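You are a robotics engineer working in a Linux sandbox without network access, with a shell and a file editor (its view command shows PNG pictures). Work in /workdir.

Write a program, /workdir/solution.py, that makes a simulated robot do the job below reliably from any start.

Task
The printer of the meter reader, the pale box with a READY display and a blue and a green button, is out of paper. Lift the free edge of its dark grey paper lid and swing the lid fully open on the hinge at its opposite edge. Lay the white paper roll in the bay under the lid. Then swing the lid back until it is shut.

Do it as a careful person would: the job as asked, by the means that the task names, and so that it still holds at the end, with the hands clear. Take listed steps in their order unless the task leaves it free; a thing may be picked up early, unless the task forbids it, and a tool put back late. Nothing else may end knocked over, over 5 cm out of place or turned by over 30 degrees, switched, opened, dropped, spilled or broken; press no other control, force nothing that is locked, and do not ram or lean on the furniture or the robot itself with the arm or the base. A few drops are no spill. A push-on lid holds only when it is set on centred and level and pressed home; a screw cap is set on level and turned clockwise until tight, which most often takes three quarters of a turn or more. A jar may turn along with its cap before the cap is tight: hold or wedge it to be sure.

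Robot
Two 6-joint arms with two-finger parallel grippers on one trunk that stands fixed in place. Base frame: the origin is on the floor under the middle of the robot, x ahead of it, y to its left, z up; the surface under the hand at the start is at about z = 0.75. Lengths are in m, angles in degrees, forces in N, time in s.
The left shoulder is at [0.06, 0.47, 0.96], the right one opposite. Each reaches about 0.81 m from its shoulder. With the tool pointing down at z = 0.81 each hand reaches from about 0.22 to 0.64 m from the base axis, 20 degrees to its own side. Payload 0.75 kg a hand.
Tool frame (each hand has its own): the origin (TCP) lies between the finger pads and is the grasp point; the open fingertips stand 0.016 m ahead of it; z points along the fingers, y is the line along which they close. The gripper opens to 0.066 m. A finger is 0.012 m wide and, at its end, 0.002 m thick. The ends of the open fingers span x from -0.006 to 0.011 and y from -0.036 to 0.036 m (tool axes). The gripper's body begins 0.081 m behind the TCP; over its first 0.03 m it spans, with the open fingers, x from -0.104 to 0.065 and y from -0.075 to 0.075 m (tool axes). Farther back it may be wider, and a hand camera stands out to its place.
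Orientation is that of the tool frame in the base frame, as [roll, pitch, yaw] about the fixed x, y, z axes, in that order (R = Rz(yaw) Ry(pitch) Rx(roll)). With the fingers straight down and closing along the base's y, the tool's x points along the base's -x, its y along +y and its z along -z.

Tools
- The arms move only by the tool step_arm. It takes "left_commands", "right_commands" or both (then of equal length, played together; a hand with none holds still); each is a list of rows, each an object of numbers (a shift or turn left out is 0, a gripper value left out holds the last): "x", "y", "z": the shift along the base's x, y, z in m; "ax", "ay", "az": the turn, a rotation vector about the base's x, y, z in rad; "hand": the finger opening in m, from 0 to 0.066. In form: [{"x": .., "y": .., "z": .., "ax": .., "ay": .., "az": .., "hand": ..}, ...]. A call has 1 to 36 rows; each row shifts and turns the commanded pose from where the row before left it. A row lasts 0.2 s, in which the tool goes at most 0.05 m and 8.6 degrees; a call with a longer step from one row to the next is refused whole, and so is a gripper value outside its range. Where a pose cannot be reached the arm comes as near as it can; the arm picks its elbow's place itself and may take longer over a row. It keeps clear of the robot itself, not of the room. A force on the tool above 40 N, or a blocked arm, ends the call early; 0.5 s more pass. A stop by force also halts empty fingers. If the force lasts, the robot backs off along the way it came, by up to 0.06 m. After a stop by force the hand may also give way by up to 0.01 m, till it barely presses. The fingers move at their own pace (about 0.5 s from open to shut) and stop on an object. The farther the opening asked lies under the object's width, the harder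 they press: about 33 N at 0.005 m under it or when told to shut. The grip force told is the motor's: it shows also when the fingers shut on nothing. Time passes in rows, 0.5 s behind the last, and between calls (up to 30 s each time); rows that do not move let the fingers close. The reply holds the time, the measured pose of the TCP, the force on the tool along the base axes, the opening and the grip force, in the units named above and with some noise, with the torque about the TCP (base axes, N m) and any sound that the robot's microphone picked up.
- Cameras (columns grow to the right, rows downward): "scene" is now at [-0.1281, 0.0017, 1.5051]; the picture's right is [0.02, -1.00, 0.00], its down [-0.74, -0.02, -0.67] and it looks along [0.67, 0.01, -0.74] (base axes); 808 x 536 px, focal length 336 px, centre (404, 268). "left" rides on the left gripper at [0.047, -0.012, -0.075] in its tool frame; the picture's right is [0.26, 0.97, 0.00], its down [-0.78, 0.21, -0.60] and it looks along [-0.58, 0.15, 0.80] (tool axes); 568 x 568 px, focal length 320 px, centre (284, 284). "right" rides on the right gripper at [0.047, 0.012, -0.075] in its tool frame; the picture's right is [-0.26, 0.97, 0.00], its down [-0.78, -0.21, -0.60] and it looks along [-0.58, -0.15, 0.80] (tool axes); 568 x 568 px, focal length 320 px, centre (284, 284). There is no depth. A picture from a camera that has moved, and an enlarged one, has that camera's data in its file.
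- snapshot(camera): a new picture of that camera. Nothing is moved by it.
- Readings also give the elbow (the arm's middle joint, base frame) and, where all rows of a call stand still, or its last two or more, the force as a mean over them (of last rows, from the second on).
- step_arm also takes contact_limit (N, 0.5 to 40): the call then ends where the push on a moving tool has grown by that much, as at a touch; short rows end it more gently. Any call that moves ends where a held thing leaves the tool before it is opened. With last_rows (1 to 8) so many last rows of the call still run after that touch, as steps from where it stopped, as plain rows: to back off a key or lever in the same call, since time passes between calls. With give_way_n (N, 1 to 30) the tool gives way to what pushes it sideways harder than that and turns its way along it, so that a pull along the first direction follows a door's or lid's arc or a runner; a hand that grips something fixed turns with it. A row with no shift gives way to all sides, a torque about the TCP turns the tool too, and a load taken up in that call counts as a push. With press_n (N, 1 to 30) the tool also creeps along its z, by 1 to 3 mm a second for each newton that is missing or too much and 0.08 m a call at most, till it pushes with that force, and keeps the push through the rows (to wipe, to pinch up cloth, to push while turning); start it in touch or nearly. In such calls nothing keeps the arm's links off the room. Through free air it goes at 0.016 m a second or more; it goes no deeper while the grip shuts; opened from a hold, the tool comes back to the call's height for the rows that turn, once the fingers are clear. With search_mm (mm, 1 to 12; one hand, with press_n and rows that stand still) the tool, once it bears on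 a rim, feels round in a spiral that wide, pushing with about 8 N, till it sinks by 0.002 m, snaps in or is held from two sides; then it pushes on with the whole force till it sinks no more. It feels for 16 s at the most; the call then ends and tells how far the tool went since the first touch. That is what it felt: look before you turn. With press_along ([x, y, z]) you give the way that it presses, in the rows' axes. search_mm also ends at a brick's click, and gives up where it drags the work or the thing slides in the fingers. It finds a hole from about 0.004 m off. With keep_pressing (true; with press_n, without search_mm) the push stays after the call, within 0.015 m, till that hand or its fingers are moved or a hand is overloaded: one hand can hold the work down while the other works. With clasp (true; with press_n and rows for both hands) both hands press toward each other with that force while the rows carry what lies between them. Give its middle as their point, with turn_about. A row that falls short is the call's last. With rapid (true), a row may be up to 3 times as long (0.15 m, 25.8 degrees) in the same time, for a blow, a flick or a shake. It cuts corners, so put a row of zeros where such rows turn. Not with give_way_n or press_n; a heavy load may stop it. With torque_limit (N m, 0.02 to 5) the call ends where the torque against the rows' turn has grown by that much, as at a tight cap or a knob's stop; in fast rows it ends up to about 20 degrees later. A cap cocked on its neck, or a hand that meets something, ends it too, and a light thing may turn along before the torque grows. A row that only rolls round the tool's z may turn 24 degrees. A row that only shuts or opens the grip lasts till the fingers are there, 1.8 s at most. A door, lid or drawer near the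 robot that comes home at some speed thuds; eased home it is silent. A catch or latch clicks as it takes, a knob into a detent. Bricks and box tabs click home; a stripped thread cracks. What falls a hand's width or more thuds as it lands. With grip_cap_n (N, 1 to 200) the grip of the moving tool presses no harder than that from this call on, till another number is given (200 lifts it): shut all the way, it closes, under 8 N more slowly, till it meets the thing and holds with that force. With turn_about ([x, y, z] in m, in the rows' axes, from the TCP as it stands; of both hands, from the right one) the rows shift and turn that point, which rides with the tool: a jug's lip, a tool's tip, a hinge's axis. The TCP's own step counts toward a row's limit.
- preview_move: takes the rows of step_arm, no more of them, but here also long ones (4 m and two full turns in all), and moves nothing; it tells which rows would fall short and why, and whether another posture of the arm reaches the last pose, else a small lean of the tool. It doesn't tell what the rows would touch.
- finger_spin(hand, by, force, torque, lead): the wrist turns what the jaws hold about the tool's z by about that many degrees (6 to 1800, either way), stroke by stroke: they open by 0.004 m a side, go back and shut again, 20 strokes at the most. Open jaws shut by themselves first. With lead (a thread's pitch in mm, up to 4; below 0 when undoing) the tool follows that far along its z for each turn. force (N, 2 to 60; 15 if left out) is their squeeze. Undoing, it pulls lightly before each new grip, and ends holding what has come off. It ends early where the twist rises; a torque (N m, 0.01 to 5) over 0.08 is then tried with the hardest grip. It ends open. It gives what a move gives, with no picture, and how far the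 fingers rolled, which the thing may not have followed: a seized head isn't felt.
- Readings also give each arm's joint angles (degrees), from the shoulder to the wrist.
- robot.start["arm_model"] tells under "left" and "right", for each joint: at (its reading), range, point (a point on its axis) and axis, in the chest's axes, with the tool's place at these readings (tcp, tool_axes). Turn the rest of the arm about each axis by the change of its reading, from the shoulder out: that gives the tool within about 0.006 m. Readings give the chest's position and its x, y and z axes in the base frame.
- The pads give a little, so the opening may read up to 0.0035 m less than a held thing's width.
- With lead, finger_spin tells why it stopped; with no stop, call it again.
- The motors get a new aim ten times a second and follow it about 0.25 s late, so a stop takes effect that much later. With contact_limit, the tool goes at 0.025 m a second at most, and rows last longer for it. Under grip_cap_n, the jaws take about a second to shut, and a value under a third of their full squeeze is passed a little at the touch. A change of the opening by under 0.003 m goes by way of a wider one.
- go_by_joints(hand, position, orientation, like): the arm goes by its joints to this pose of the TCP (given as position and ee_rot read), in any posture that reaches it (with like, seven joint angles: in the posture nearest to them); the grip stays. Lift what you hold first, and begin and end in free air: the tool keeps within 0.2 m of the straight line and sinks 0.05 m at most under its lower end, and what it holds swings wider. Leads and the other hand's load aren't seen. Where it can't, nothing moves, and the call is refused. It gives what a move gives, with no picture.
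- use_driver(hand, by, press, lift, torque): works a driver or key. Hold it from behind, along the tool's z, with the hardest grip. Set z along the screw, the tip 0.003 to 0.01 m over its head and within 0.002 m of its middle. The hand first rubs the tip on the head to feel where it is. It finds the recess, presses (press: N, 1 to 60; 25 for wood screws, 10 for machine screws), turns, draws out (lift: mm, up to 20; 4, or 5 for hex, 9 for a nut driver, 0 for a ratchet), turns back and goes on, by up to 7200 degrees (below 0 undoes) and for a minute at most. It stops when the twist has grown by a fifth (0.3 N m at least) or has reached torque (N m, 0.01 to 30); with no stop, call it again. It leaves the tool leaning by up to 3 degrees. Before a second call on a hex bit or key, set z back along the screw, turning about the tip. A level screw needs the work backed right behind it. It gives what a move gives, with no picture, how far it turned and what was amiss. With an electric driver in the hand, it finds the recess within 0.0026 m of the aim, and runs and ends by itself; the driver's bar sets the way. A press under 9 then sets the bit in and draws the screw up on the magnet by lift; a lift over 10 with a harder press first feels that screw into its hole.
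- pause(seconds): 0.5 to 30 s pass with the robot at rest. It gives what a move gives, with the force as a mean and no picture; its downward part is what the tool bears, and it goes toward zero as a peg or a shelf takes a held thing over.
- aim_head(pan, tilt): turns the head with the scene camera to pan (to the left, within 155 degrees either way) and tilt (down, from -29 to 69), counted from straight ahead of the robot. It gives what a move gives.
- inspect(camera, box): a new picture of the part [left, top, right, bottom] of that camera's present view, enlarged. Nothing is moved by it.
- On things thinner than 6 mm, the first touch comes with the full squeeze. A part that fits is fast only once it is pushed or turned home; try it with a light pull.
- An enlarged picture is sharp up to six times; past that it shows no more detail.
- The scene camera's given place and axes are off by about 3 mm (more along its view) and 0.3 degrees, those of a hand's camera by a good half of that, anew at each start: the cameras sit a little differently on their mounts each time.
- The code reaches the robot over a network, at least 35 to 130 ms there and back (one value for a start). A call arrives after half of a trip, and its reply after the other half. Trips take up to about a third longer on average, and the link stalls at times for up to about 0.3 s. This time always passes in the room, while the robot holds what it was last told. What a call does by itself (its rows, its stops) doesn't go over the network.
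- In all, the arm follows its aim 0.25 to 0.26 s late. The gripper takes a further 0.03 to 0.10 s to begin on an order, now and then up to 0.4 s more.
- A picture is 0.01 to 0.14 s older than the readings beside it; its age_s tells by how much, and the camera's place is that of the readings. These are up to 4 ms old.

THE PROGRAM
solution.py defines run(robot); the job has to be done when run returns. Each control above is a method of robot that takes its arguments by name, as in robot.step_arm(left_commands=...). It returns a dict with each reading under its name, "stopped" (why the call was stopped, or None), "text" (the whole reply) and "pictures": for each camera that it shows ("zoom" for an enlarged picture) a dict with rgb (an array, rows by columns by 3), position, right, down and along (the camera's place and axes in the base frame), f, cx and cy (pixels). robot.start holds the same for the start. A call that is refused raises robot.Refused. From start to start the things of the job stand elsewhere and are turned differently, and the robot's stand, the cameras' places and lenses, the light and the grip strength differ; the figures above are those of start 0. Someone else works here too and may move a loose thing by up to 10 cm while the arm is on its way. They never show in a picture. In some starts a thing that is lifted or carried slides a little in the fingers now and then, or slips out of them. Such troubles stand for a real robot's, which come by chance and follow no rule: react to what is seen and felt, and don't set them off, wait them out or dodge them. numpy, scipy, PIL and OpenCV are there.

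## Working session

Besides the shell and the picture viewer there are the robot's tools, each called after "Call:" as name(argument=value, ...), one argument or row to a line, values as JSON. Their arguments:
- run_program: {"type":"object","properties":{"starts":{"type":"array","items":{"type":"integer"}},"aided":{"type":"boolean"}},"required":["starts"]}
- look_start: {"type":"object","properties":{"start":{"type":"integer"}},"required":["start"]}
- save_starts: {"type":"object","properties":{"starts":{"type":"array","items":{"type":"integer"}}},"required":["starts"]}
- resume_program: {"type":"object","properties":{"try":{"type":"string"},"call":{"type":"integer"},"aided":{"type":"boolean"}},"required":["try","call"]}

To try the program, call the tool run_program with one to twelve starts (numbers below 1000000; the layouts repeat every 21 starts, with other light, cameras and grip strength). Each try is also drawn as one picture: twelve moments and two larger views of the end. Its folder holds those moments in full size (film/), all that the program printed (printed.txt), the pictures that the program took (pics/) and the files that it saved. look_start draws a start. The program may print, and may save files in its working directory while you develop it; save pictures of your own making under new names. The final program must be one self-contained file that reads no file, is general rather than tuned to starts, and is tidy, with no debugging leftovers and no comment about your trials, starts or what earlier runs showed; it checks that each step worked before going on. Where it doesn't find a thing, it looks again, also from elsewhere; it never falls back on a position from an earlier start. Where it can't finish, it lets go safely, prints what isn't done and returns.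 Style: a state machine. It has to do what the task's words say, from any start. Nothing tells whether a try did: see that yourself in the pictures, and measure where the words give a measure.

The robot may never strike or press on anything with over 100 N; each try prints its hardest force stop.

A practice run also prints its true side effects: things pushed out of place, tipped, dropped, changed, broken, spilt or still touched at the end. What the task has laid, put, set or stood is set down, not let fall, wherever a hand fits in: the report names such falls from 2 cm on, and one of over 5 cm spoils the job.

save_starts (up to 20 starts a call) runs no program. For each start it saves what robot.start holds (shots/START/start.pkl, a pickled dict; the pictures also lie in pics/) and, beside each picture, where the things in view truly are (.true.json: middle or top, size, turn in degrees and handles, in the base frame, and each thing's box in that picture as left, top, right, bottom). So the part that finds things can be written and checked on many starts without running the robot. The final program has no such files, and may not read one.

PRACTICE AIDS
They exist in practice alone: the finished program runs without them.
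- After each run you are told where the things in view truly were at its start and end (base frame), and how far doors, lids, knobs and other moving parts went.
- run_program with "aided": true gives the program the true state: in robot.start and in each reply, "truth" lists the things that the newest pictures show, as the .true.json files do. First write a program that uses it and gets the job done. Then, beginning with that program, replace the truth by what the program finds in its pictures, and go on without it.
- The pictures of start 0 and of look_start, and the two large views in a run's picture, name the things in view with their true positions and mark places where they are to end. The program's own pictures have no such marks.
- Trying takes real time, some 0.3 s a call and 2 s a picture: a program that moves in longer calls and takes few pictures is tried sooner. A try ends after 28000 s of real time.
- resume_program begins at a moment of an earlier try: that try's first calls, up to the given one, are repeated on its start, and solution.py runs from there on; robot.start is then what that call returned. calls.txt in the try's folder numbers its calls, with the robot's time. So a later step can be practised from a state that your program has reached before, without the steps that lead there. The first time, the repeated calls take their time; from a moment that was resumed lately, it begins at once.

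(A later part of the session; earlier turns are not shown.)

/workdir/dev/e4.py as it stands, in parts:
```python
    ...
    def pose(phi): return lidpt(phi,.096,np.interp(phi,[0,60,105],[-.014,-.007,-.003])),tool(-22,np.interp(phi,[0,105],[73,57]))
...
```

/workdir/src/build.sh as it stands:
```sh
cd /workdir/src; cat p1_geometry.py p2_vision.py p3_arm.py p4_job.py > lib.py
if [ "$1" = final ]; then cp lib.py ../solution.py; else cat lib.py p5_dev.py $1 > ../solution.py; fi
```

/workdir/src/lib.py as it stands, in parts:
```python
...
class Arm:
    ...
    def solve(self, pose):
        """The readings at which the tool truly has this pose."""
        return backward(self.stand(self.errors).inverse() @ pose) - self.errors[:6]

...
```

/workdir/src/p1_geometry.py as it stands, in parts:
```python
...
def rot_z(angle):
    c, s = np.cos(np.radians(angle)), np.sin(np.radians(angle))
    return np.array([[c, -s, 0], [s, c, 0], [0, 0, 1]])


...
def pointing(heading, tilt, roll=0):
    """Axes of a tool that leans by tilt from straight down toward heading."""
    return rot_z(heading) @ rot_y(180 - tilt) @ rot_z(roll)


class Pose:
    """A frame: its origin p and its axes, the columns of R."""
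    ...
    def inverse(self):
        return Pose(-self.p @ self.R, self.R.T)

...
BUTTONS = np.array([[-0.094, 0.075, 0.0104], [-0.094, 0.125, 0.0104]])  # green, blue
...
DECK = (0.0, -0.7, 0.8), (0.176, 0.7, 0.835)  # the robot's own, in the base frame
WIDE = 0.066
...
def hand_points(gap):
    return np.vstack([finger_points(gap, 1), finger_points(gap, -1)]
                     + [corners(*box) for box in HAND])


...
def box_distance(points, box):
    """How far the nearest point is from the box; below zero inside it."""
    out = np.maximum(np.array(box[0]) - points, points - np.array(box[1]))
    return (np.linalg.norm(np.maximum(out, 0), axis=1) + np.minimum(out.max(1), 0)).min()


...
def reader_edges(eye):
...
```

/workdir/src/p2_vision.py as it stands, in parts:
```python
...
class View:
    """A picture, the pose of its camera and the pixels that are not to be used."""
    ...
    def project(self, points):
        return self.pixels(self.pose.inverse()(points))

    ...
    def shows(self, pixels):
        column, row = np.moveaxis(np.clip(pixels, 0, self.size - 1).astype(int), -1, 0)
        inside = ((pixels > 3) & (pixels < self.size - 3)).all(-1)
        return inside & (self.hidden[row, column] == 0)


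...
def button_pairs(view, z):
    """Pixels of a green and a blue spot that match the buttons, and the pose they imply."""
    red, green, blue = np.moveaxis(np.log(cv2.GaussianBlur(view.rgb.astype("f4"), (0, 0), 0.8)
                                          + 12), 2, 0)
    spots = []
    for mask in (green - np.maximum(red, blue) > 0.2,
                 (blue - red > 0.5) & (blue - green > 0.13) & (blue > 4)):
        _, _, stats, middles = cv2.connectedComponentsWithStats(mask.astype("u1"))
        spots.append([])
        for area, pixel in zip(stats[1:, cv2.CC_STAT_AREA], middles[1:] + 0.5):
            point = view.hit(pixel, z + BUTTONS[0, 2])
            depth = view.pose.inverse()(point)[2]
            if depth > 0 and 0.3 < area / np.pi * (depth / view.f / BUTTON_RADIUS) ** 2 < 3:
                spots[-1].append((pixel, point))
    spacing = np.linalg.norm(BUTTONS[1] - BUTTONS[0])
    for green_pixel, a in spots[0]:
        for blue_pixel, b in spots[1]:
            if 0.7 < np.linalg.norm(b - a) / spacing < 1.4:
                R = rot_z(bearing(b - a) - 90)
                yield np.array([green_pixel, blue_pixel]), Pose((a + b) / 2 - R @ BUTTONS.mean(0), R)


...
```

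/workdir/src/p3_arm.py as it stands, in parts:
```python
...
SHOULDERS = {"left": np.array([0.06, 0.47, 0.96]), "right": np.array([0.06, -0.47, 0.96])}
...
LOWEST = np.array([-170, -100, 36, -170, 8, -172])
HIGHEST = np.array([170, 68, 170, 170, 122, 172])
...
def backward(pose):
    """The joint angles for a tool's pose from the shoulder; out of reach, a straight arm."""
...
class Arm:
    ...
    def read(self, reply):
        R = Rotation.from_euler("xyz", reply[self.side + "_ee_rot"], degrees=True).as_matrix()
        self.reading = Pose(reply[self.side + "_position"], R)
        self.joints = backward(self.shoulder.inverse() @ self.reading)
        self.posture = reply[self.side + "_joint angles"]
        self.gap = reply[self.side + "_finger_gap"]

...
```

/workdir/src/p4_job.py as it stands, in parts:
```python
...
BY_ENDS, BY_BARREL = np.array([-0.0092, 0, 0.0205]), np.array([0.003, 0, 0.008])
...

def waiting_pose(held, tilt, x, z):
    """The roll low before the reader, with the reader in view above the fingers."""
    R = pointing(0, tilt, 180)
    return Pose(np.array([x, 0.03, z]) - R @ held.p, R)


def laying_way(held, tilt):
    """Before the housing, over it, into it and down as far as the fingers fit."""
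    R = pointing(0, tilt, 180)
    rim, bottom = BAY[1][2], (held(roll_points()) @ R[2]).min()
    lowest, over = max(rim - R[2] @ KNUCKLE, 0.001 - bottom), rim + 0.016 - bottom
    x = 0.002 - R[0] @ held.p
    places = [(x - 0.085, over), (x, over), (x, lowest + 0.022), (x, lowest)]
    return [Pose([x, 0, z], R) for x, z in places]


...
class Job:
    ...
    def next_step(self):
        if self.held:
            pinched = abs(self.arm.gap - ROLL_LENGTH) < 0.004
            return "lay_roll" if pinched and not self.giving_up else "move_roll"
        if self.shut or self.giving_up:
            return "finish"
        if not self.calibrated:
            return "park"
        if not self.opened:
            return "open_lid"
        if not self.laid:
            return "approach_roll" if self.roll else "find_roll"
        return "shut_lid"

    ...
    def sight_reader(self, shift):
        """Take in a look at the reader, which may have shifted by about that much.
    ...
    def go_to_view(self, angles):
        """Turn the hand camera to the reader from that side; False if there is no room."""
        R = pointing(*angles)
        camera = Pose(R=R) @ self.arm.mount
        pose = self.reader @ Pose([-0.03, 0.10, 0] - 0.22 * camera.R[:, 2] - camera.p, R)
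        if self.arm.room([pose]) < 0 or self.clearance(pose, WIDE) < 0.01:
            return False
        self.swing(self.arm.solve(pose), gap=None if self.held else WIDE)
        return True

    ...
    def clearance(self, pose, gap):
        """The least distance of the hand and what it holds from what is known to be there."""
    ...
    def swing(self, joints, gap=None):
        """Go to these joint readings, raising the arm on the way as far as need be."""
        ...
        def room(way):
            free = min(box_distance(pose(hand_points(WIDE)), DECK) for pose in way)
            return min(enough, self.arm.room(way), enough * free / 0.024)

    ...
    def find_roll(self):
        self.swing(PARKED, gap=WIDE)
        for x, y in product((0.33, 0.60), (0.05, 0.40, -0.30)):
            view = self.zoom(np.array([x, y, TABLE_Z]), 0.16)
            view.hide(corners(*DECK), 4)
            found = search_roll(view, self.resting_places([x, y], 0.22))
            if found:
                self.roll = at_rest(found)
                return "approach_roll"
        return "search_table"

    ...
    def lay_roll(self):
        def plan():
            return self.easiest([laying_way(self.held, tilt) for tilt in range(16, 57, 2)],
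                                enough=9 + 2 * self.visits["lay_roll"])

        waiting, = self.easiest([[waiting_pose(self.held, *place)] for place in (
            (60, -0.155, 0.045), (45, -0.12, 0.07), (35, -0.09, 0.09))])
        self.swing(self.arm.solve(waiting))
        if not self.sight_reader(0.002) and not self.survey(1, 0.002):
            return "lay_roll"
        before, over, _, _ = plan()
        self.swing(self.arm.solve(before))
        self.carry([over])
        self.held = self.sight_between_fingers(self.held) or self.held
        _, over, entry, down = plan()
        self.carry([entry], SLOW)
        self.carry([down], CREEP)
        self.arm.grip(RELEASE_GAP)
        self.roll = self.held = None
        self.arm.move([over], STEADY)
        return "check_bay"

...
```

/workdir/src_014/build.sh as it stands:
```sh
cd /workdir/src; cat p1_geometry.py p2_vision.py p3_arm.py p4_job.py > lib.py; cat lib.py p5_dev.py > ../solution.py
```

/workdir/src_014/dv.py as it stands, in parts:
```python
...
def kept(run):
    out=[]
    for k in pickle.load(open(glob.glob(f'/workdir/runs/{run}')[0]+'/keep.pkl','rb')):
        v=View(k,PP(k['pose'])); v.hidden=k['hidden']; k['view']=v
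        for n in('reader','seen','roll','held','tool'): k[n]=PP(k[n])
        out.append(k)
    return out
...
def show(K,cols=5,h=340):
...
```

```bash
cd /workdir && cat > /tmp/v.py <<'EOF'
exec(open('/workdir/src/dv.py').read())
K=[k for r in('015_start13','015_start3','014_start13') for k in kept(r) if k['name']=='reader' and k['held']]
show(K,3,480)
r=Pose([0.394,0.486,0.78],rot_z(45))
k=K[0]; mount=k['tool'].inverse()@k['view'].pose
for heading,tilt,x,y,z in product((0,15,30,45),(45,55),(-0.10,-0.12,-0.14),(0.03,-0.03),(0.06,)):
    R=pointing(heading,tilt,180); p=r@Pose(np.array([x,y,z])-R@BY_ENDS,R); q=backward(Pose(-SHOULDERS['left'])@p)
    v=View(k,p@mount); v.hidden=k['hidden']; E=reader_edges(r.inverse()(v.pose.p))
    print(heading,tilt,x,y,z,'deck %.0f'%(1e3*box_distance(p(hand_points(WIDE)),DECK)),'room %.0f'%np.minimum(q-LOWEST,HIGHEST-q).min(),'seen',v.shows(v.project(r(E[:,:3]))).sum(),v.shows(v.project(r(BUTTONS))),end=' | ')
v=k['view']; E=reader_edges(r.inverse()(v.pose.p)); print('now',v.shows(v.project(r(E[:,:3]))).sum())
EOF
python3 /tmp/v.py
```

```text
0 45 -0.1 0.03 0.06 deck 14 room 17 seen 59 [False False] | 0 45 -0.1 -0.03 0.06 deck 49 room 29 seen 43 [False False] | 0 45 -0.12 0.03 0.06 deck 10 room 17 seen 99 [False  True] | 0 45 -0.12 -0.03 0.06 deck 39 room 29 seen 67 [ True False] | 0 45 -0.14 0.03 0.06 deck 10 room 18 seen 107 [ True  True] | 0 45 -0.14 -0.03 0.06 deck 26 room 30 seen 60 [ True False] | 0 55 -0.1 0.03 0.06 deck 3 room 17 seen 72 [False False] | 0 55 -0.1 -0.03 0.06 deck 36 room 29 seen 58 [False False] | 0 55 -0.12 0.03 0.06 deck -3 room 17 seen 94 [False False] | 0 55 -0.12 -0.03 0.06 deck 22 room 29 seen 63 [False False] | 0 55 -0.14 0.03 0.06 deck -14 room 19 seen 124 [False  True] | 0 55 -0.14 -0.03 0.06 deck 8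 room 30 seen 81 [ True False] | 15 45 -0.1 0.03 0.06 deck 36 room 25 seen 94 [False  True] | 15 45 -0.1 -0.03 0.06 deck 74 room 37 seen 66 [ True False] | 15 45 -0.12 0.03 0.06 deck 23 room 25 seen 126 [False  True] | 15 45 -0.12 -0.03 0.06 deck 61 room 37 seen 72 [ True False] | 15 45 -0.14 0.03 0.06 deck 12 room 25 seen 128 [ True  True] | 15 45 -0.14 -0.03 0.06 deck 49 room 38 seen 66 [ True False] | 15 55 -0.1 0.03 0.06 deck 24 room 26 seen 101 [False False] | 15 55 -0.1 -0.03 0.06 deck 66 room 38 seen 74 [ True False] | 15 55 -0.12 0.03 0.06 deck 10 room 26 seen 120 [False  True] | 15 55 -0.12 -0.03 0.06 deck 52 room 39 seen 87 [ True False] | 15 55 -0.14 0.03 0.06 deck 3 room 27 seen 149 [False  True] | 15 55 -0.14 -0.03 0.06 deck 38 room 40 seen 104 [ True  True] | 30 45 -0.1 0.03 0.06 deck 67 room 32 seen 116 [False  True] | 30 45 -0.1 -0.03 0.06 deck 96 room 45 seen 77 [ True  True] | 30 45 -0.12 0.03 0.06 deck 53 room 32 seen 117 [False  True] | 30 45 -0.12 -0.03 0.06 deck 86 room 45 seen 71 [ True  True] | 30 45 -0.14 0.03 0.06 deck 39 room 32 seen 132 [ True  True] | 30 45 -0.14 -0.03 0.06 deck 77 room 45 seen 53 [ True False] | 30 55 -0.1 0.03 0.06 deck 55 room 34 seen 141 [False  True] | 30 55 -0.1 -0.03 0.06 deck 85 room 45 seen 108 [ True  True] | 30 55 -0.12 0.03 0.06 deck 46 room 35 seen 151 [False  True] | 30 55 -0.12 -0.03 0.06 deck 74 room 43 seen 121 [ True  True] | 30 55 -0.14 0.03 0.06 deck 32 room 35 seen 165 [False  True] | 30 55 -0.14 -0.03 0.06 deck 63 room 42 seen 123 [ True  True] | 45 45 -0.1 0.03 0.06 deck 80 room 39 seen 119 [False  True] | 45 45 -0.1 -0.03 0.06 deck 112 room 45 seen 73 [ True False] | 45 45 -0.12 0.03 0.06 deck 72 room 39 seen 121 [False  True] | 45 45 -0.12 -0.03 0.06 deck 101 room 44 seen 67 [ True False] | 45 45 -0.14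 0.03 0.06 deck 60 room 39 seen 128 [ True  True] | 45 45 -0.14 -0.03 0.06 deck 90 room 42 seen 61 [ True False] | 45 55 -0.1 0.03 0.06 deck 69 room 42 seen 157 [False  True] | 45 55 -0.1 -0.03 0.06 deck 104 room 37 seen 122 [ True  True] | 45 55 -0.12 0.03 0.06 deck 59 room 41 seen 159 [False  True] | 45 55 -0.12 -0.03 0.06 deck 92 room 36 seen 123 [ True  True] | 45 55 -0.14 0.03 0.06 deck 51 room 40 seen 165 [False  True] | 45 55 -0.14 -0.03 0.06 deck 80 room 35 seen 121 [ True  True] | now 47
```

View /workdir/pics/a.png

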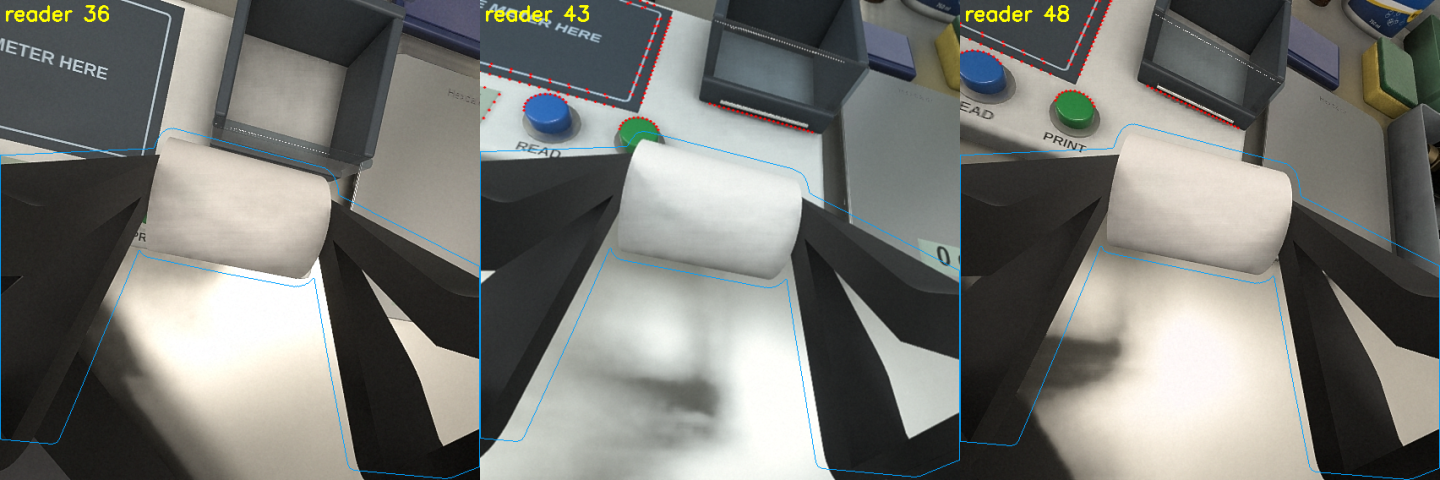

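```bash
cd /workdir/src && python3 - <<'EOF'
s=open('p4_job.py').read()
a=s.index('def waiting_pose('); b=s.index('def laying_way(')
s=s[:a]+'''def waiting_pose(held, heading, y):
    """The roll low before the reader, with the reader in view above the fingers."""
    R = pointing(heading, 58, 180)
    return Pose(np.array([-0.155, y, 0.05]) - R @ held.p, R)


'''+s[b:]
a=s.index('        waiting, = self.easiest'); b=s.index('        before, over, _, _ = plan()')
s=s[:a]+'''        for place in ((0, 0.03), (30, -0.03), (15, 0.03), (45, -0.03)):
            pose = self.reader @ waiting_pose(self.held, *place)
            if self.arm.room([pose]) > 0 and self.clearance(pose, WIDE) > 0.02:
                self.swing(self.arm.solve(pose))
                if self.sight_reader(0.002):
                    break
        else:
            self.calibrated = False
            return "move_roll"
'''+s[b:]
s=s.replace("gap=None if self.held else WIDE)","gap=WIDE)")
s=s.replace('''            return "lay_roll" if pinched and not self.giving_up else "move_roll"
''','''            return "lay_roll" if pinched and self.calibrated and not self.giving_up else "move_roll"
''')
open('p4_job.py','w').write(s)
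s=open('p2_vision.py').read()
s=s.replace('''                yield np.array([green_pixel, blue_pixel]), Pose((a + b) / 2 - R @ BUTTONS.mean(0), R)''','''                yield (np.array([green_pixel, blue_pixel]),
                       Pose((a + b) / 2 - R @ BUTTONS.mean(0), R))''')
open('p2_vision.py','w').write(s)
EOF
sh build.sh; awk 'length>100' lib.py; cat > /workdir/sum.sh <<'EOF'
#!/bin/sh
# one line per start
for d in /workdir/runs/$1_start*; do echo "== ${d##*_start}: $(grep -h -e '^tab' -e '^in bay' -e '^between' -e heard -e 'stopped' -e '^carried' -e '^sight [NF]' $d/log.txt | sed 's/.*heard: /heard /; s/.*stopped/stopped/; s/between (array(/b/; s/), array.*//; s/^carried/c/; s/\(in bay [A-Za-z]* \[[^]]*\]\).*/\1/; s/\(\.[0-9]\)[0-9]*/\1/g' | cut -c1-90 | tr -s ' ' | tr '\n' ';')"; done
EOF
chmod +x /workdir/sum.sh
```

```text
(no output)
```

Call:
run_program(
  starts=[11,12,14,15,16,18,20,34],
  aided=true,
)

```text
start 11: the program ran to its end; ended at 137 s after 56 calls; force stops 0; side effects: none; picture: runs/017_start11/film.png
truly, at the start (base frame, m): paper lid middle [0.62, 0.065, 0.835], turned to -0.0 degrees (shut 0.0, open 105.0); printer paper roll middle [0.405, 0.021, 0.771], turned -8.0 degrees; bench scale tare button middle [0.504, -0.15, 0.769], slid to -0.0 (shut 0.0, open 0.002); print button middle [0.529, 0.14, 0.788], slid to -0.0 (shut 0.0, open 0.004); read button middle [0.529, 0.19, 0.788], slid to -0.0 (shut 0.0, open 0.004); ultrasonic water meter middle [0.538, -0.307, 0.803], turned -90.0 degrees; meter reader middle [0.588, 0.18, 0.791], turned -90.0 degrees; bench scale middle [0.59, -0.095, 0.759], turned -90.0 degrees; tester clamp lever middle [0.55, 0.44, 0.846], turned to 0.0 degrees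 (shut 0.0, open 90.0); ultrasonic water meter middle [0.66, -0.307, 0.803], turned -90.0 degrees
truly, at the end (base frame, m): paper lid middle [0.62, 0.065, 0.835], turned to -0.0 degrees (shut 0.0, open 105.0); printer paper roll middle [0.624, 0.064, 0.801], turned 90.0 degrees; tester clamp lever middle [0.55, 0.44, 0.846], turned to 0.0 degrees (shut 0.0, open 90.0); spare meter lid middle [0.603, -0.495, 0.865], turned to -0.0 degrees (shut 0.0, open 265.0); tester clamp ram middle [0.55, 0.536, 0.807], slid to 0.0 (shut 0.0, open 0.017); ultrasonic water meter middle [0.538, -0.307, 0.803], turned -90.0 degrees; dial water meter middle [0.599, -0.495, 0.808], turned -90.0 degrees; large check weight middle [0.53, -0.65, 0.788], turned -90.0 degrees; hand pump lever middle [0.715, 0.523, 0.982], turned to -0.0 degrees (shut 0.0, open 35.0)
truly, parts that move: paper lid turns from 0 (shut) to 105 (open) degrees: -0 at the start, -0 to 105 on the way, -0 at the end; bench scale tare button slides from 0 (shut) to 2 (open) mm: -0 at the start, -0 to -0 on the way, -0 at the end; print button slides from 0 (shut) to 4 (open) mm: -0 at the start, -0 to -0 on the way, -0 at the end; read button slides from 0 (shut) to 4 (open) mm: -0 at the start, -0 to -0 on the way, -0 at the end; tester clamp lever turns from 0 (shut) to 90 (open) degrees: 0 at the start, 0 to 0 on the way, 0 at the end; tester clamp ram slides from 0 (shut) to 17 (open) mm: 0 at the start, 0 to 0 on the way, 0 at the end; hand pump lever turns from 0 (shut) to 35 (open) degrees: -0 at the start, -0 to -0 on the way, -0 at the end; spare meter lid turns from 0 (shut) to 265 (open) degrees: -0 at the start, -0 to -0 on the way, -0 at the end
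The roll lies in the bay and the lid is shut.
{}

start 12: the program ran to its end; ended at 143 s after 60 calls; force stops 0; side effects: none; picture: runs/017_start12/film.png
truly, at the start (base frame, m): paper lid middle [0.62, 0.065, 0.835], turned to -0.0 degrees (shut 0.0, open 105.0); printer paper roll middle [0.263, -0.033, 0.771], turned -48.0 degrees; paper roll bay top [0.623, 0.065, 0.78], turned -90.0 degrees; read button middle [0.529, 0.19, 0.788], slid to -0.0 (shut 0.0, open 0.004); print button middle [0.529, 0.14, 0.788], slid to -0.0 (shut 0.0, open 0.004); bench scale tare button middle [0.504, -0.15, 0.769], slid to -0.0 (shut 0.0, open 0.002); meter reader middle [0.588, 0.18, 0.791], turned -90.0 degrees; tester clamp lever middle [0.55, 0.44, 0.846], turned to 0.0 degrees (shut 0.0, open 90.0); ultrasonic water meter middle [0.538, -0.307, 0.803], turned -90.0 degrees; bench scale middle [0.59, -0.095, 0.759], turned -90.0 degrees; tester clamp ram middle [0.55, 0.536, 0.807], slid to 0.0 (shut 0.0, open 0.017)
truly, at the end (base frame, m): paper lid middle [0.621, 0.065, 0.835], turned to -0.0 degrees (shut 0.0, open 105.0); printer paper roll middle [0.625, 0.067, 0.801], turned -87.0 degrees; paper roll bay top [0.623, 0.065, 0.78], turned -90.0 degrees; tester clamp lever middle [0.55, 0.44, 0.846], turned to 0.0 degrees (shut 0.0, open 90.0); spare meter lid middle [0.603, -0.495, 0.865], turned to -0.0 degrees (shut 0.0, open 265.0); tester clamp ram middle [0.55, 0.536, 0.807], slid to 0.0 (shut 0.0, open 0.017); ultrasonic water meter middle [0.538, -0.307, 0.803], turned -90.0 degrees; dial water meter middle [0.599, -0.495, 0.808], turned -90.0 degrees; large check weight middle [0.53, -0.65, 0.788], turned -90.0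 degrees; hand pump lever middle [0.715, 0.523, 0.982], turned to -0.0 degrees (shut 0.0, open 35.0)
truly, parts that move: paper lid turns from 0 (shut) to 105 (open) degrees: -0 at the start, -0 to 105 on the way, -0 at the end; read button slides from 0 (shut) to 4 (open) mm: -0 at the start, -0 to -0 on the way, -0 at the end; print button slides from 0 (shut) to 4 (open) mm: -0 at the start, -0 to -0 on the way, -0 at the end; bench scale tare button slides from 0 (shut) to 2 (open) mm: -0 at the start, -0 to -0 on the way, -0 at the end; tester clamp lever turns from 0 (shut) to 90 (open) degrees: 0 at the start, 0 to 0 on the way, 0 at the end; tester clamp ram slides from 0 (shut) to 17 (open) mm: 0 at the start, 0 to 0 on the way, 0 at the end; tester rubber blanking pad slides from 0 (shut) to 3 (open) mm: 0 at the start, 0 to 0 on the way, 0 at the end; hand pump lever turns from 0 (shut) to 35 (open) degrees: -0 at the start, -0 to -0 on the way, -0 at the end
The roll lies in the bay and the lid is shut.
{'approach_roll': 2, 'pick_roll': 2}

start 14: the program ran to its end; ended at 132 s after 55 calls; force stops 0; side effects: none; picture: runs/017_start14/film.png
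truly, at the start (base frame, m): paper lid middle [0.62, 0.065, 0.835], turned to -0.0 degrees (shut 0.0, open 105.0); printer paper roll middle [0.235, 0.062, 0.771], turned 78.0 degrees; bench scale tare button middle [0.504, -0.15, 0.769], slid to -0.0 (shut 0.0, open 0.002); print button middle [0.529, 0.14, 0.788], slid to -0.0 (shut 0.0, open 0.004); read button middle [0.529, 0.19, 0.788], slid to -0.0 (shut 0.0, open 0.004); bench scale middle [0.59, -0.095, 0.759], turned -90.0 degrees; meter reader middle [0.588, 0.18, 0.791], turned -90.0 degrees; ultrasonic water meter middle [0.538, -0.307, 0.803], turned -90.0 degrees; tester clamp lever middle [0.55, 0.44, 0.846], turned to 0.0 degrees (shut 0.0, open 90.0)
truly, at the end (base frame, m): paper lid middle [0.62, 0.065, 0.835], turned to -0.0 degrees (shut 0.0, open 105.0); printer paper roll middle [0.624, 0.066, 0.801], turned -90.0 degrees; paper roll bay top [0.623, 0.065, 0.78], turned -90.0 degrees; tester clamp lever middle [0.55, 0.44, 0.846], turned to 0.0 degrees (shut 0.0, open 90.0); spare meter lid middle [0.603, -0.495, 0.865], turned to -0.0 degrees (shut 0.0, open 265.0); tester clamp ram middle [0.55, 0.536, 0.807], slid to 0.0 (shut 0.0, open 0.017); ultrasonic water meter middle [0.538, -0.307, 0.803], turned -90.0 degrees; dial water meter middle [0.599, -0.495, 0.808], turned -90.0 degrees; large check weight middle [0.53, -0.65, 0.788], turned -90.0 degrees; hand pump lever middle [0.715, 0.523, 0.982], turned to -0.0 degrees (shut 0.0, open 35.0)
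truly, parts that move: paper lid turns from 0 (shut) to 105 (open) degrees: -0 at the start, -0 to 105 on the way, -0 at the end; bench scale tare button slides from 0 (shut) to 2 (open) mm: -0 at the start, -0 to -0 on the way, -0 at the end; print button slides from 0 (shut) to 4 (open) mm: -0 at the start, -0 to -0 on the way, -0 at the end; read button slides from 0 (shut) to 4 (open) mm: -0 at the start, -0 to -0 on the way, -0 at the end; tester clamp lever turns from 0 (shut) to 90 (open) degrees: 0 at the start, 0 to 0 on the way, 0 at the end; tester clamp ram slides from 0 (shut) to 17 (open) mm: 0 at the start, 0 to 0 on the way, 0 at the end; hand pump lever turns from 0 (shut) to 35 (open) degrees: -0 at the start, -0 to -0 on the way, -0 at the end; spare meter lid turns from 0 (shut) to 265 (open) degrees: -0 at the start, -0 to -0 on the way, -0 at the end
The roll lies in the bay and the lid is shut.
{}

start 15: the program ran to its end; ended at 133 s after 55 calls; force stops 0; side effects: none; picture: runs/017_start15/film.png
truly, at the start (base frame, m): paper lid middle [0.62, 0.065, 0.835], turned to -0.0 degrees (shut 0.0, open 105.0); printer paper roll middle [0.254, 0.083, 0.771], turned 63.0 degrees; paper roll bay top [0.623, 0.065, 0.78], turned -90.0 degrees; print button middle [0.529, 0.14, 0.788], slid to -0.0 (shut 0.0, open 0.004); read button middle [0.529, 0.19, 0.788], slid to -0.0 (shut 0.0, open 0.004); meter reader middle [0.588, 0.18, 0.791], turned -90.0 degrees; bench scale tare button middle [0.504, -0.15, 0.769], slid to -0.0 (shut 0.0, open 0.002); tester clamp lever middle [0.55, 0.44, 0.846], turned to 0.0 degrees (shut 0.0, open 90.0); ultrasonic water meter middle [0.538, -0.307, 0.803], turned -90.0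 degrees
truly, at the end (base frame, m): paper lid middle [0.62, 0.065, 0.835], turned to -0.0 degrees (shut 0.0, open 105.0); printer paper roll middle [0.626, 0.062, 0.801], turned -90.0 degrees; paper roll bay top [0.623, 0.065, 0.78], turned -90.0 degrees; tester clamp lever middle [0.55, 0.44, 0.846], turned to 0.0 degrees (shut 0.0, open 90.0); spare meter lid middle [0.603, -0.495, 0.865], turned to -0.0 degrees (shut 0.0, open 265.0); tester clamp ram middle [0.55, 0.536, 0.807], slid to 0.0 (shut 0.0, open 0.017); ultrasonic water meter middle [0.538, -0.307, 0.803], turned -90.0 degrees; dial water meter middle [0.599, -0.495, 0.808], turned -90.0 degrees; large check weight middle [0.53, -0.65, 0.788], turned -90.0 degrees; hand pump lever middle [0.715, 0.523, 0.982], turned to -0.0 degrees (shut 0.0, open 35.0)
truly, parts that move: paper lid turns from 0 (shut) to 105 (open) degrees: -0 at the start, -0 to 105 on the way, -0 at the end; print button slides from 0 (shut) to 4 (open) mm: -0 at the start, -0 to -0 on the way, -0 at the end; read button slides from 0 (shut) to 4 (open) mm: -0 at the start, -0 to -0 on the way, -0 at the end; bench scale tare button slides from 0 (shut) to 2 (open) mm: -0 at the start, -0 to -0 on the way, -0 at the end; tester clamp lever turns from 0 (shut) to 90 (open) degrees: 0 at the start, 0 to 0 on the way, 0 at the end; tester clamp ram slides from 0 (shut) to 17 (open) mm: 0 at the start, 0 to 0 on the way, 0 at the end; hand pump lever turns from 0 (shut) to 35 (open) degrees: -0 at the start, -0 to -0 on the way, -0 at the end; spare meter lid turns from 0 (shut) to 265 (open) degrees: -0 at the start, -0 to -0 on the way, -0 at the end
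The roll lies in the bay and the lid is shut.
{}

start 16: the program ran to its end; ended at 130 s after 55 calls; force stops 0; side effects: none; picture: runs/017_start16/film.png
truly, at the start (base frame, m): paper lid middle [0.62, 0.065, 0.835], turned to -0.0 degrees (shut 0.0, open 105.0); printer paper roll middle [0.257, 0.07, 0.771], turned -77.0 degrees; read button middle [0.529, 0.19, 0.788], slid to -0.0 (shut 0.0, open 0.004); print button middle [0.529, 0.14, 0.788], slid to -0.0 (shut 0.0, open 0.004); bench scale tare button middle [0.504, -0.15, 0.769], slid to -0.0 (shut 0.0, open 0.002); meter reader middle [0.588, 0.18, 0.791], turned -90.0 degrees; tester clamp lever middle [0.55, 0.439, 0.846], turned to 0.0 degrees (shut 0.0, open 90.0); bench scale middle [0.59, -0.095, 0.759], turned -90.0 degrees; ultrasonic water meter middle [0.538, -0.307, 0.803], turned -90.0 degrees; tester clamp ram middle [0.55, 0.536, 0.807], slid to 0.0 (shut 0.0, open 0.017)
truly, at the end (base frame, m): paper lid middle [0.62, 0.065, 0.835], turned to -0.0 degrees (shut 0.0, open 105.0); printer paper roll middle [0.623, 0.065, 0.801], turned 90.0 degrees; paper roll bay top [0.623, 0.065, 0.78], turned -90.0 degrees; tester clamp lever middle [0.55, 0.439, 0.846], turned to 0.0 degrees (shut 0.0, open 90.0); spare meter lid middle [0.603, -0.495, 0.865], turned to -0.0 degrees (shut 0.0, open 265.0); tester clamp ram middle [0.55, 0.536, 0.807], slid to 0.0 (shut 0.0, open 0.017); ultrasonic water meter middle [0.538, -0.307, 0.803], turned -90.0 degrees; dial water meter middle [0.599, -0.495, 0.808], turned -90.0 degrees; large check weight middle [0.53, -0.65, 0.788], turned -90.0 degrees; hand pump lever middle [0.715, 0.523, 0.982], turned to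 -0.0 degrees (shut 0.0, open 35.0)
truly, parts that move: paper lid turns from 0 (shut) to 105 (open) degrees: -0 at the start, -0 to 105 on the way, -0 at the end; read button slides from 0 (shut) to 4 (open) mm: -0 at the start, -0 to -0 on the way, -0 at the end; print button slides from 0 (shut) to 4 (open) mm: -0 at the start, -0 to -0 on the way, -0 at the end; bench scale tare button slides from 0 (shut) to 2 (open) mm: -0 at the start, -0 to -0 on the way, -0 at the end; tester clamp lever turns from 0 (shut) to 90 (open) degrees: 0 at the start, 0 to 0 on the way, 0 at the end; tester clamp ram slides from 0 (shut) to 17 (open) mm: 0 at the start, 0 to 0 on the way, 0 at the end; hand pump lever turns from 0 (shut) to 35 (open) degrees: -0 at the start, -0 to -0 on the way, -0 at the end; spare meter lid turns from 0 (shut) to 265 (open) degrees: -0 at the start, -0 to -0 on the way, -0 at the end
The roll lies in the bay and the lid is shut.
{}

start 18: the program ran to its end; ended at 133 s after 55 calls; force stops 0; side effects: none; picture: runs/017_start18/film.png
truly, at the start (base frame, m): paper lid middle [0.62, 0.115, 0.835], turned to -0.0 degrees (shut 0.0, open 105.0); printer paper roll middle [0.29, -0.06, 0.771], turned 34.0 degrees; print button middle [0.529, 0.19, 0.788], slid to -0.0 (shut 0.0, open 0.004); read button middle [0.529, 0.24, 0.788], slid to -0.0 (shut 0.0, open 0.004); bench scale tare button middle [0.504, -0.1, 0.769], slid to -0.0 (shut 0.0, open 0.002); meter reader middle [0.588, 0.23, 0.791], turned -90.0 degrees; ultrasonic water meter middle [0.538, -0.257, 0.803], turned -90.0 degrees
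truly, at the end (base frame, m): paper lid middle [0.62, 0.115, 0.835], turned to -0.0 degrees (shut 0.0, open 105.0); printer paper roll middle [0.622, 0.116, 0.801], turned -91.0 degrees; paper roll bay top [0.623, 0.115, 0.78], turned -90.0 degrees; tester clamp lever middle [0.55, 0.489, 0.846], turned to 0.0 degrees (shut 0.0, open 90.0); spare meter lid middle [0.603, -0.445, 0.865], turned to -0.0 degrees (shut 0.0, open 265.0); tester clamp ram middle [0.55, 0.586, 0.807], slid to 0.0 (shut 0.0, open 0.017); large check weight middle [0.53, -0.6, 0.788], turned -90.0 degrees; dial water meter middle [0.599, -0.445, 0.808], turned -90.0 degrees; ultrasonic water meter middle [0.538, -0.257, 0.803], turned -90.0 degrees; small check weight middle [0.53, -0.675, 0.782], turned -90.0 degrees; hand pump lever middle [0.715, 0.573, 0.982], turned to -0.0 degrees (shut 0.0, open 35.0); read button middle [0.529, 0.24, 0.788], slid to -0.0 (shut 0.0, open 0.004)
truly, parts that move: paper lid turns from 0 (shut) to 105 (open) degrees: -0 at the start, -0 to 105 on the way, -0 at the end; print button slides from 0 (shut) to 4 (open) mm: -0 at the start, -0 to -0 on the way, -0 at the end; read button slides from 0 (shut) to 4 (open) mm: -0 at the start, -0 to -0 on the way, -0 at the end; bench scale tare button slides from 0 (shut) to 2 (open) mm: -0 at the start, -0 to -0 on the way, -0 at the end; tester clamp lever turns from 0 (shut) to 90 (open) degrees: 0 at the start, 0 to 0 on the way, 0 at the end; tester clamp ram slides from 0 (shut) to 17 (open) mm: 0 at the start, 0 to 0 on the way, 0 at the end; hand pump lever turns from 0 (shut) to 35 (open) degrees: -0 at the start, -0 to -0 on the way, -0 at the end; spare meter lid turns from 0 (shut) to 265 (open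) degrees: -0 at the start, -0 to -0 on the way, -0 at the end
The roll lies in the bay and the lid is shut.
{}

start 20: the program ran to its end; ended at 144 s after 60 calls; force stops 0; side effects: none; picture: runs/017_start20/film.png
truly, at the start (base frame, m): paper lid middle [0.62, 0.115, 0.835], turned to -0.0 degrees (shut 0.0, open 105.0); printer paper roll middle [0.364, 0.177, 0.771], turned -54.0 degrees; read button middle [0.529, 0.24, 0.788], slid to -0.0 (shut 0.0, open 0.004); tester clamp lever middle [0.55, 0.489, 0.846], turned to 0.0 degrees (shut 0.0, open 90.0); print button middle [0.529, 0.19, 0.788], slid to -0.0 (shut 0.0, open 0.004); meter reader middle [0.588, 0.23, 0.791], turned -90.0 degrees; bench scale tare button middle [0.504, -0.1, 0.769], slid to -0.0 (shut 0.0, open 0.002); tester clamp ram middle [0.55, 0.586, 0.807], slid to 0.0 (shut 0.0, open 0.017); hand pump lever middle [0.715, 0.573, 0.982], turned to -0.0 degrees (shut 0.0, open 35.0); ultrasonic water meter middle [0.538, -0.257, 0.803], turned -90.0 degrees; bench scale middle [0.59, -0.045, 0.759], turned -90.0 degrees
truly, at the end (base frame, m): paper lid middle [0.62, 0.115, 0.835], turned to -0.0 degrees (shut 0.0, open 105.0); printer paper roll middle [0.627, 0.116, 0.801], turned 90.0 degrees; paper roll bay top [0.623, 0.115, 0.78], turned -90.0 degrees; tester clamp lever middle [0.55, 0.489, 0.846], turned to 0.0 degrees (shut 0.0, open 90.0); spare meter lid middle [0.603, -0.445, 0.865], turned to -0.0 degrees (shut 0.0, open 265.0); tester clamp ram middle [0.55, 0.586, 0.807], slid to 0.0 (shut 0.0, open 0.017); large check weight middle [0.53, -0.6, 0.788], turned -90.0 degrees; dial water meter middle [0.599, -0.445, 0.808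], turned -90.0 degrees; ultrasonic water meter middle [0.538, -0.257, 0.803], turned -90.0 degrees; small check weight middle [0.53, -0.675, 0.782], turned -90.0 degrees; hand pump lever middle [0.715, 0.573, 0.982], turned to -0.0 degrees (shut 0.0, open 35.0); read button middle [0.529, 0.24, 0.788], slid to -0.0 (shut 0.0, open 0.004)
truly, parts that move: paper lid turns from 0 (shut) to 105 (open) degrees: -0 at the start, -0 to 105 on the way, -0 at the end; read button slides from 0 (shut) to 4 (open) mm: -0 at the start, -0 to -0 on the way, -0 at the end; tester clamp lever turns from 0 (shut) to 90 (open) degrees: 0 at the start, 0 to 0 on the way, 0 at the end; print button slides from 0 (shut) to 4 (open) mm: -0 at the start, -0 to -0 on the way, -0 at the end; bench scale tare button slides from 0 (shut) to 2 (open) mm: -0 at the start, -0 to -0 on the way, -0 at the end; tester clamp ram slides from 0 (shut) to 17 (open) mm: 0 at the start, 0 to 0 on the way, 0 at the end; hand pump lever turns from 0 (shut) to 35 (open) degrees: -0 at the start, -0 to -0 on the way, -0 at the end; spare meter lid turns from 0 (shut) to 265 (open) degrees: -0 at the start, -0 to -0 on the way, -0 at the end
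The roll lies in the bay and the lid is shut.
{'approach_roll': 2, 'pick_roll': 2}

start 34: the program ran to its end; ended at 156 s after 69 calls; force stops 0; side effects: none; picture: runs/017_start34/film.png
truly, at the start (base frame, m): paper lid middle [0.392, 0.484, 0.836], turned to -0.0 degrees (shut 0.0, open 105.0); printer paper roll middle [0.219, 0.18, 0.771], turned 130.0 degrees; paper roll bay top [0.394, 0.486, 0.781], turned -45.0 degrees; read button middle [0.24, 0.508, 0.788], slid to -0.0 (shut 0.0, open 0.004); print button middle [0.275, 0.473, 0.788], slid to -0.0 (shut 0.0, open 0.004); meter reader middle [0.288, 0.542, 0.791], turned -45.0 degrees; tester clamp lever middle [0.078, 0.7, 0.846], turned to 0.0 degrees (shut 0.0, open 90.0); worn fibre washer middle [0.315, 0.73, 0.755], turned -45.0 degrees; scrap dish middle [0.332, 0.735, 0.763], turned -45.0 degrees; bench scale middle [0.484, 0.35, 0.759], turned -45.0 degrees; tester clamp ram middle [0.01, 0.768, 0.807], slid to 0.0 (shut 0.0, open 0.017); tester rubber blanking pad middle [-0.005, 0.783, 0.807], slid to 0.0 (shut 0.0, open 0.003); test record pad middle [0.527, 0.604, 0.754], turned -45.0 degrees; hand pump lever middle [0.136, 0.875, 0.982], turned to -0.0 degrees (shut 0.0, open 35.0); meter reader cord middle [0.473, 0.736, 0.772]; ink pad middle [0.587, 0.495, 0.756], turned -45.0 degrees
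truly, at the end (base frame, m): paper lid middle [0.392, 0.484, 0.836], turned to -0.0 degrees (shut 0.0, open 105.0); printer paper roll middle [0.395, 0.487, 0.802], turned 135.0 degrees; paper roll bay top [0.394, 0.486, 0.781], turned -45.0 degrees; print button middle [0.275, 0.473, 0.788], slid to -0.0 (shut 0.0, open 0.004); read button middle [0.24, 0.508, 0.788], slid to -0.0 (shut 0.0, open 0.004); meter reader middle [0.288, 0.542, 0.791], turned -45.0 degrees; bench scale middle [0.484, 0.35, 0.759], turned -45.0 degrees; tester clamp lever middle [0.078, 0.7, 0.846], turned to 0.0 degrees (shut 0.0, open 90.0); bench scale tare button middle [0.462, 0.25, 0.769], slid to -0.0 (shut 0.0, open 0.002); worn fibre washer middle [0.345, 0.723, 0.755], turned -45.0 degrees; worn fibre washer middle [0.315, 0.73, 0.755], turned -45.0 degrees; scrap dish middle [0.332, 0.735, 0.763], turned -45.0 degrees; test record pad middle [0.527, 0.604, 0.754], turned -45.0 degrees
truly, parts that move: paper lid turns from 0 (shut) to 105 (open) degrees: -0 at the start, -0 to 105 on the way, -0 at the end; read button slides from 0 (shut) to 4 (open) mm: -0 at the start, -0 to -0 on the way, -0 at the end; print button slides from 0 (shut) to 4 (open) mm: -0 at the start, -0 to -0 on the way, -0 at the end; tester clamp lever turns from 0 (shut) to 90 (open) degrees: 0 at the start, 0 to 0 on the way, 0 at the end; tester clamp ram slides from 0 (shut) to 17 (open) mm: 0 at the start, 0 to 0 on the way, 0 at the end; tester rubber blanking pad slides from 0 (shut) to 3 (open) mm: 0 at the start, 0 to 0 on the way, 0 at the end; hand pump lever turns from 0 (shut) to 35 (open) degrees: -0 at the start, -0 to -0 on the way, -0 at the end; bench scale tare button slides from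 0 (shut) to 2 (open) mm: -0 at the start, -0 to -0 on the way, -0 at the end
lay_roll was interrupted: stopped in row 18 (left hand): the held thing left the tool; the commanded pose is now the measured one
The roll lies in the bay and the lid is shut.
{'find_roll': 2, 'approach_roll': 2, 'pick_roll': 2, 'lay_roll': 2}
```

```bash
cd /workdir && ./sum.sh 017
```

```text
== 11: tab 105.4;c [-216.7 -45.6 15. ];b[-9.2, 0.1, 18.8];c [ 1.4 1.8 86.7];b[-12.0, 0.1, 20.6 ];c [ 0.2 2.1 52.7];c [ 3.5 -1.1 39.1];in bay True [ 0.5 -1.3 20.6];heard thud'];tab 0.0;
== 12: tab 103.8;c [-348.4 -159.9 19.9];b[-8.8, -1.2 , 20.7];c [ 1.4 1.7 91.6];b[-8.8, -1.1, 20.9 ];c [ 1.0 1.5 56.4];c [ 2.2 0.1 38.9 ];in bay True [ 0.8 1.3 20.9];tab 0.2;
== 14: tab 105.4;c [-386.6 -0.3 17.0];b[-9. , 0.5, 19.2];c [ 1.2 0.4 86.4];b[-7.5, 0.3, 23.0];c [ 0.6 -1.2 56.9];c [ 1.4 -0.0 35.3];in bay True [-0.0 0.3 19.9];tab 0.0;
== 15: tab 104.6;c [-369.6 20.1 16.1 ];b[-10.2, 0.5, 17.5];c [ 2.3 0.8 87.3];b[-10.3, 0.4, 17.4];c [ 1.8 0.4 59. ];c [ 3.4 -2.4 42.9];in bay True [ 2.5 -3.5 21.1];tab -0.2;
== 16: tab 105.2;c [-366.9 4.5 17.2];b[-9.4, 0.6 , 19.0];c [ 1.7 0.9 84.9];b[-13.4, 0.5, 23.0];c [ 1.7 -0.4 53.2];c [ 1.8 -0.0 32.9];in bay True [-1.4 -0.0 20.4];tab 0.0;
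== 18: tab 105.2;c [-332. -174.5 15.2];b[-13.2, 0.5, 17.0];c [ 1.1 1.3 88.5 ];b[-13. , 0.4, 16.8 ];c [ 0.5 0.0 50.5];c [ 0.9 1.2 31.3];in bay True [-1.7 0.3 19.9];tab -0.2;
== 20: tab 103.6;c [-310.5 97.2 17.9 ];b[-9.1 , 0.1, 20.3];c [ 0.5 0.2 87.2];b[-9.1, 0.0, 20.3];c [ 1.9 0.6 51.2];c [ 2.8 0.5 30.5];in bay True [ 4.0 0.7 21.0];heard thud'];tab 0.0;
== 34: tab 106.2;c [-341.7 -91.6 18.3];b[-9.3, 0.7, 19.6 ];stopped in row 18 (left hand): the held thing left the tool; the commanded pose is now the;c [-254.2 -32.7 18.2];b[-10.8, 0.7 , 18.7];c [ 0.4 -0.8 88.4];b[-10.7, 0.6, 18.8];c [ 2.5 1.1 46.8];c [ 1.6 -0.5 27.3];in bay True [ 0.5 -0.3 19.0];tab 0.0;
```

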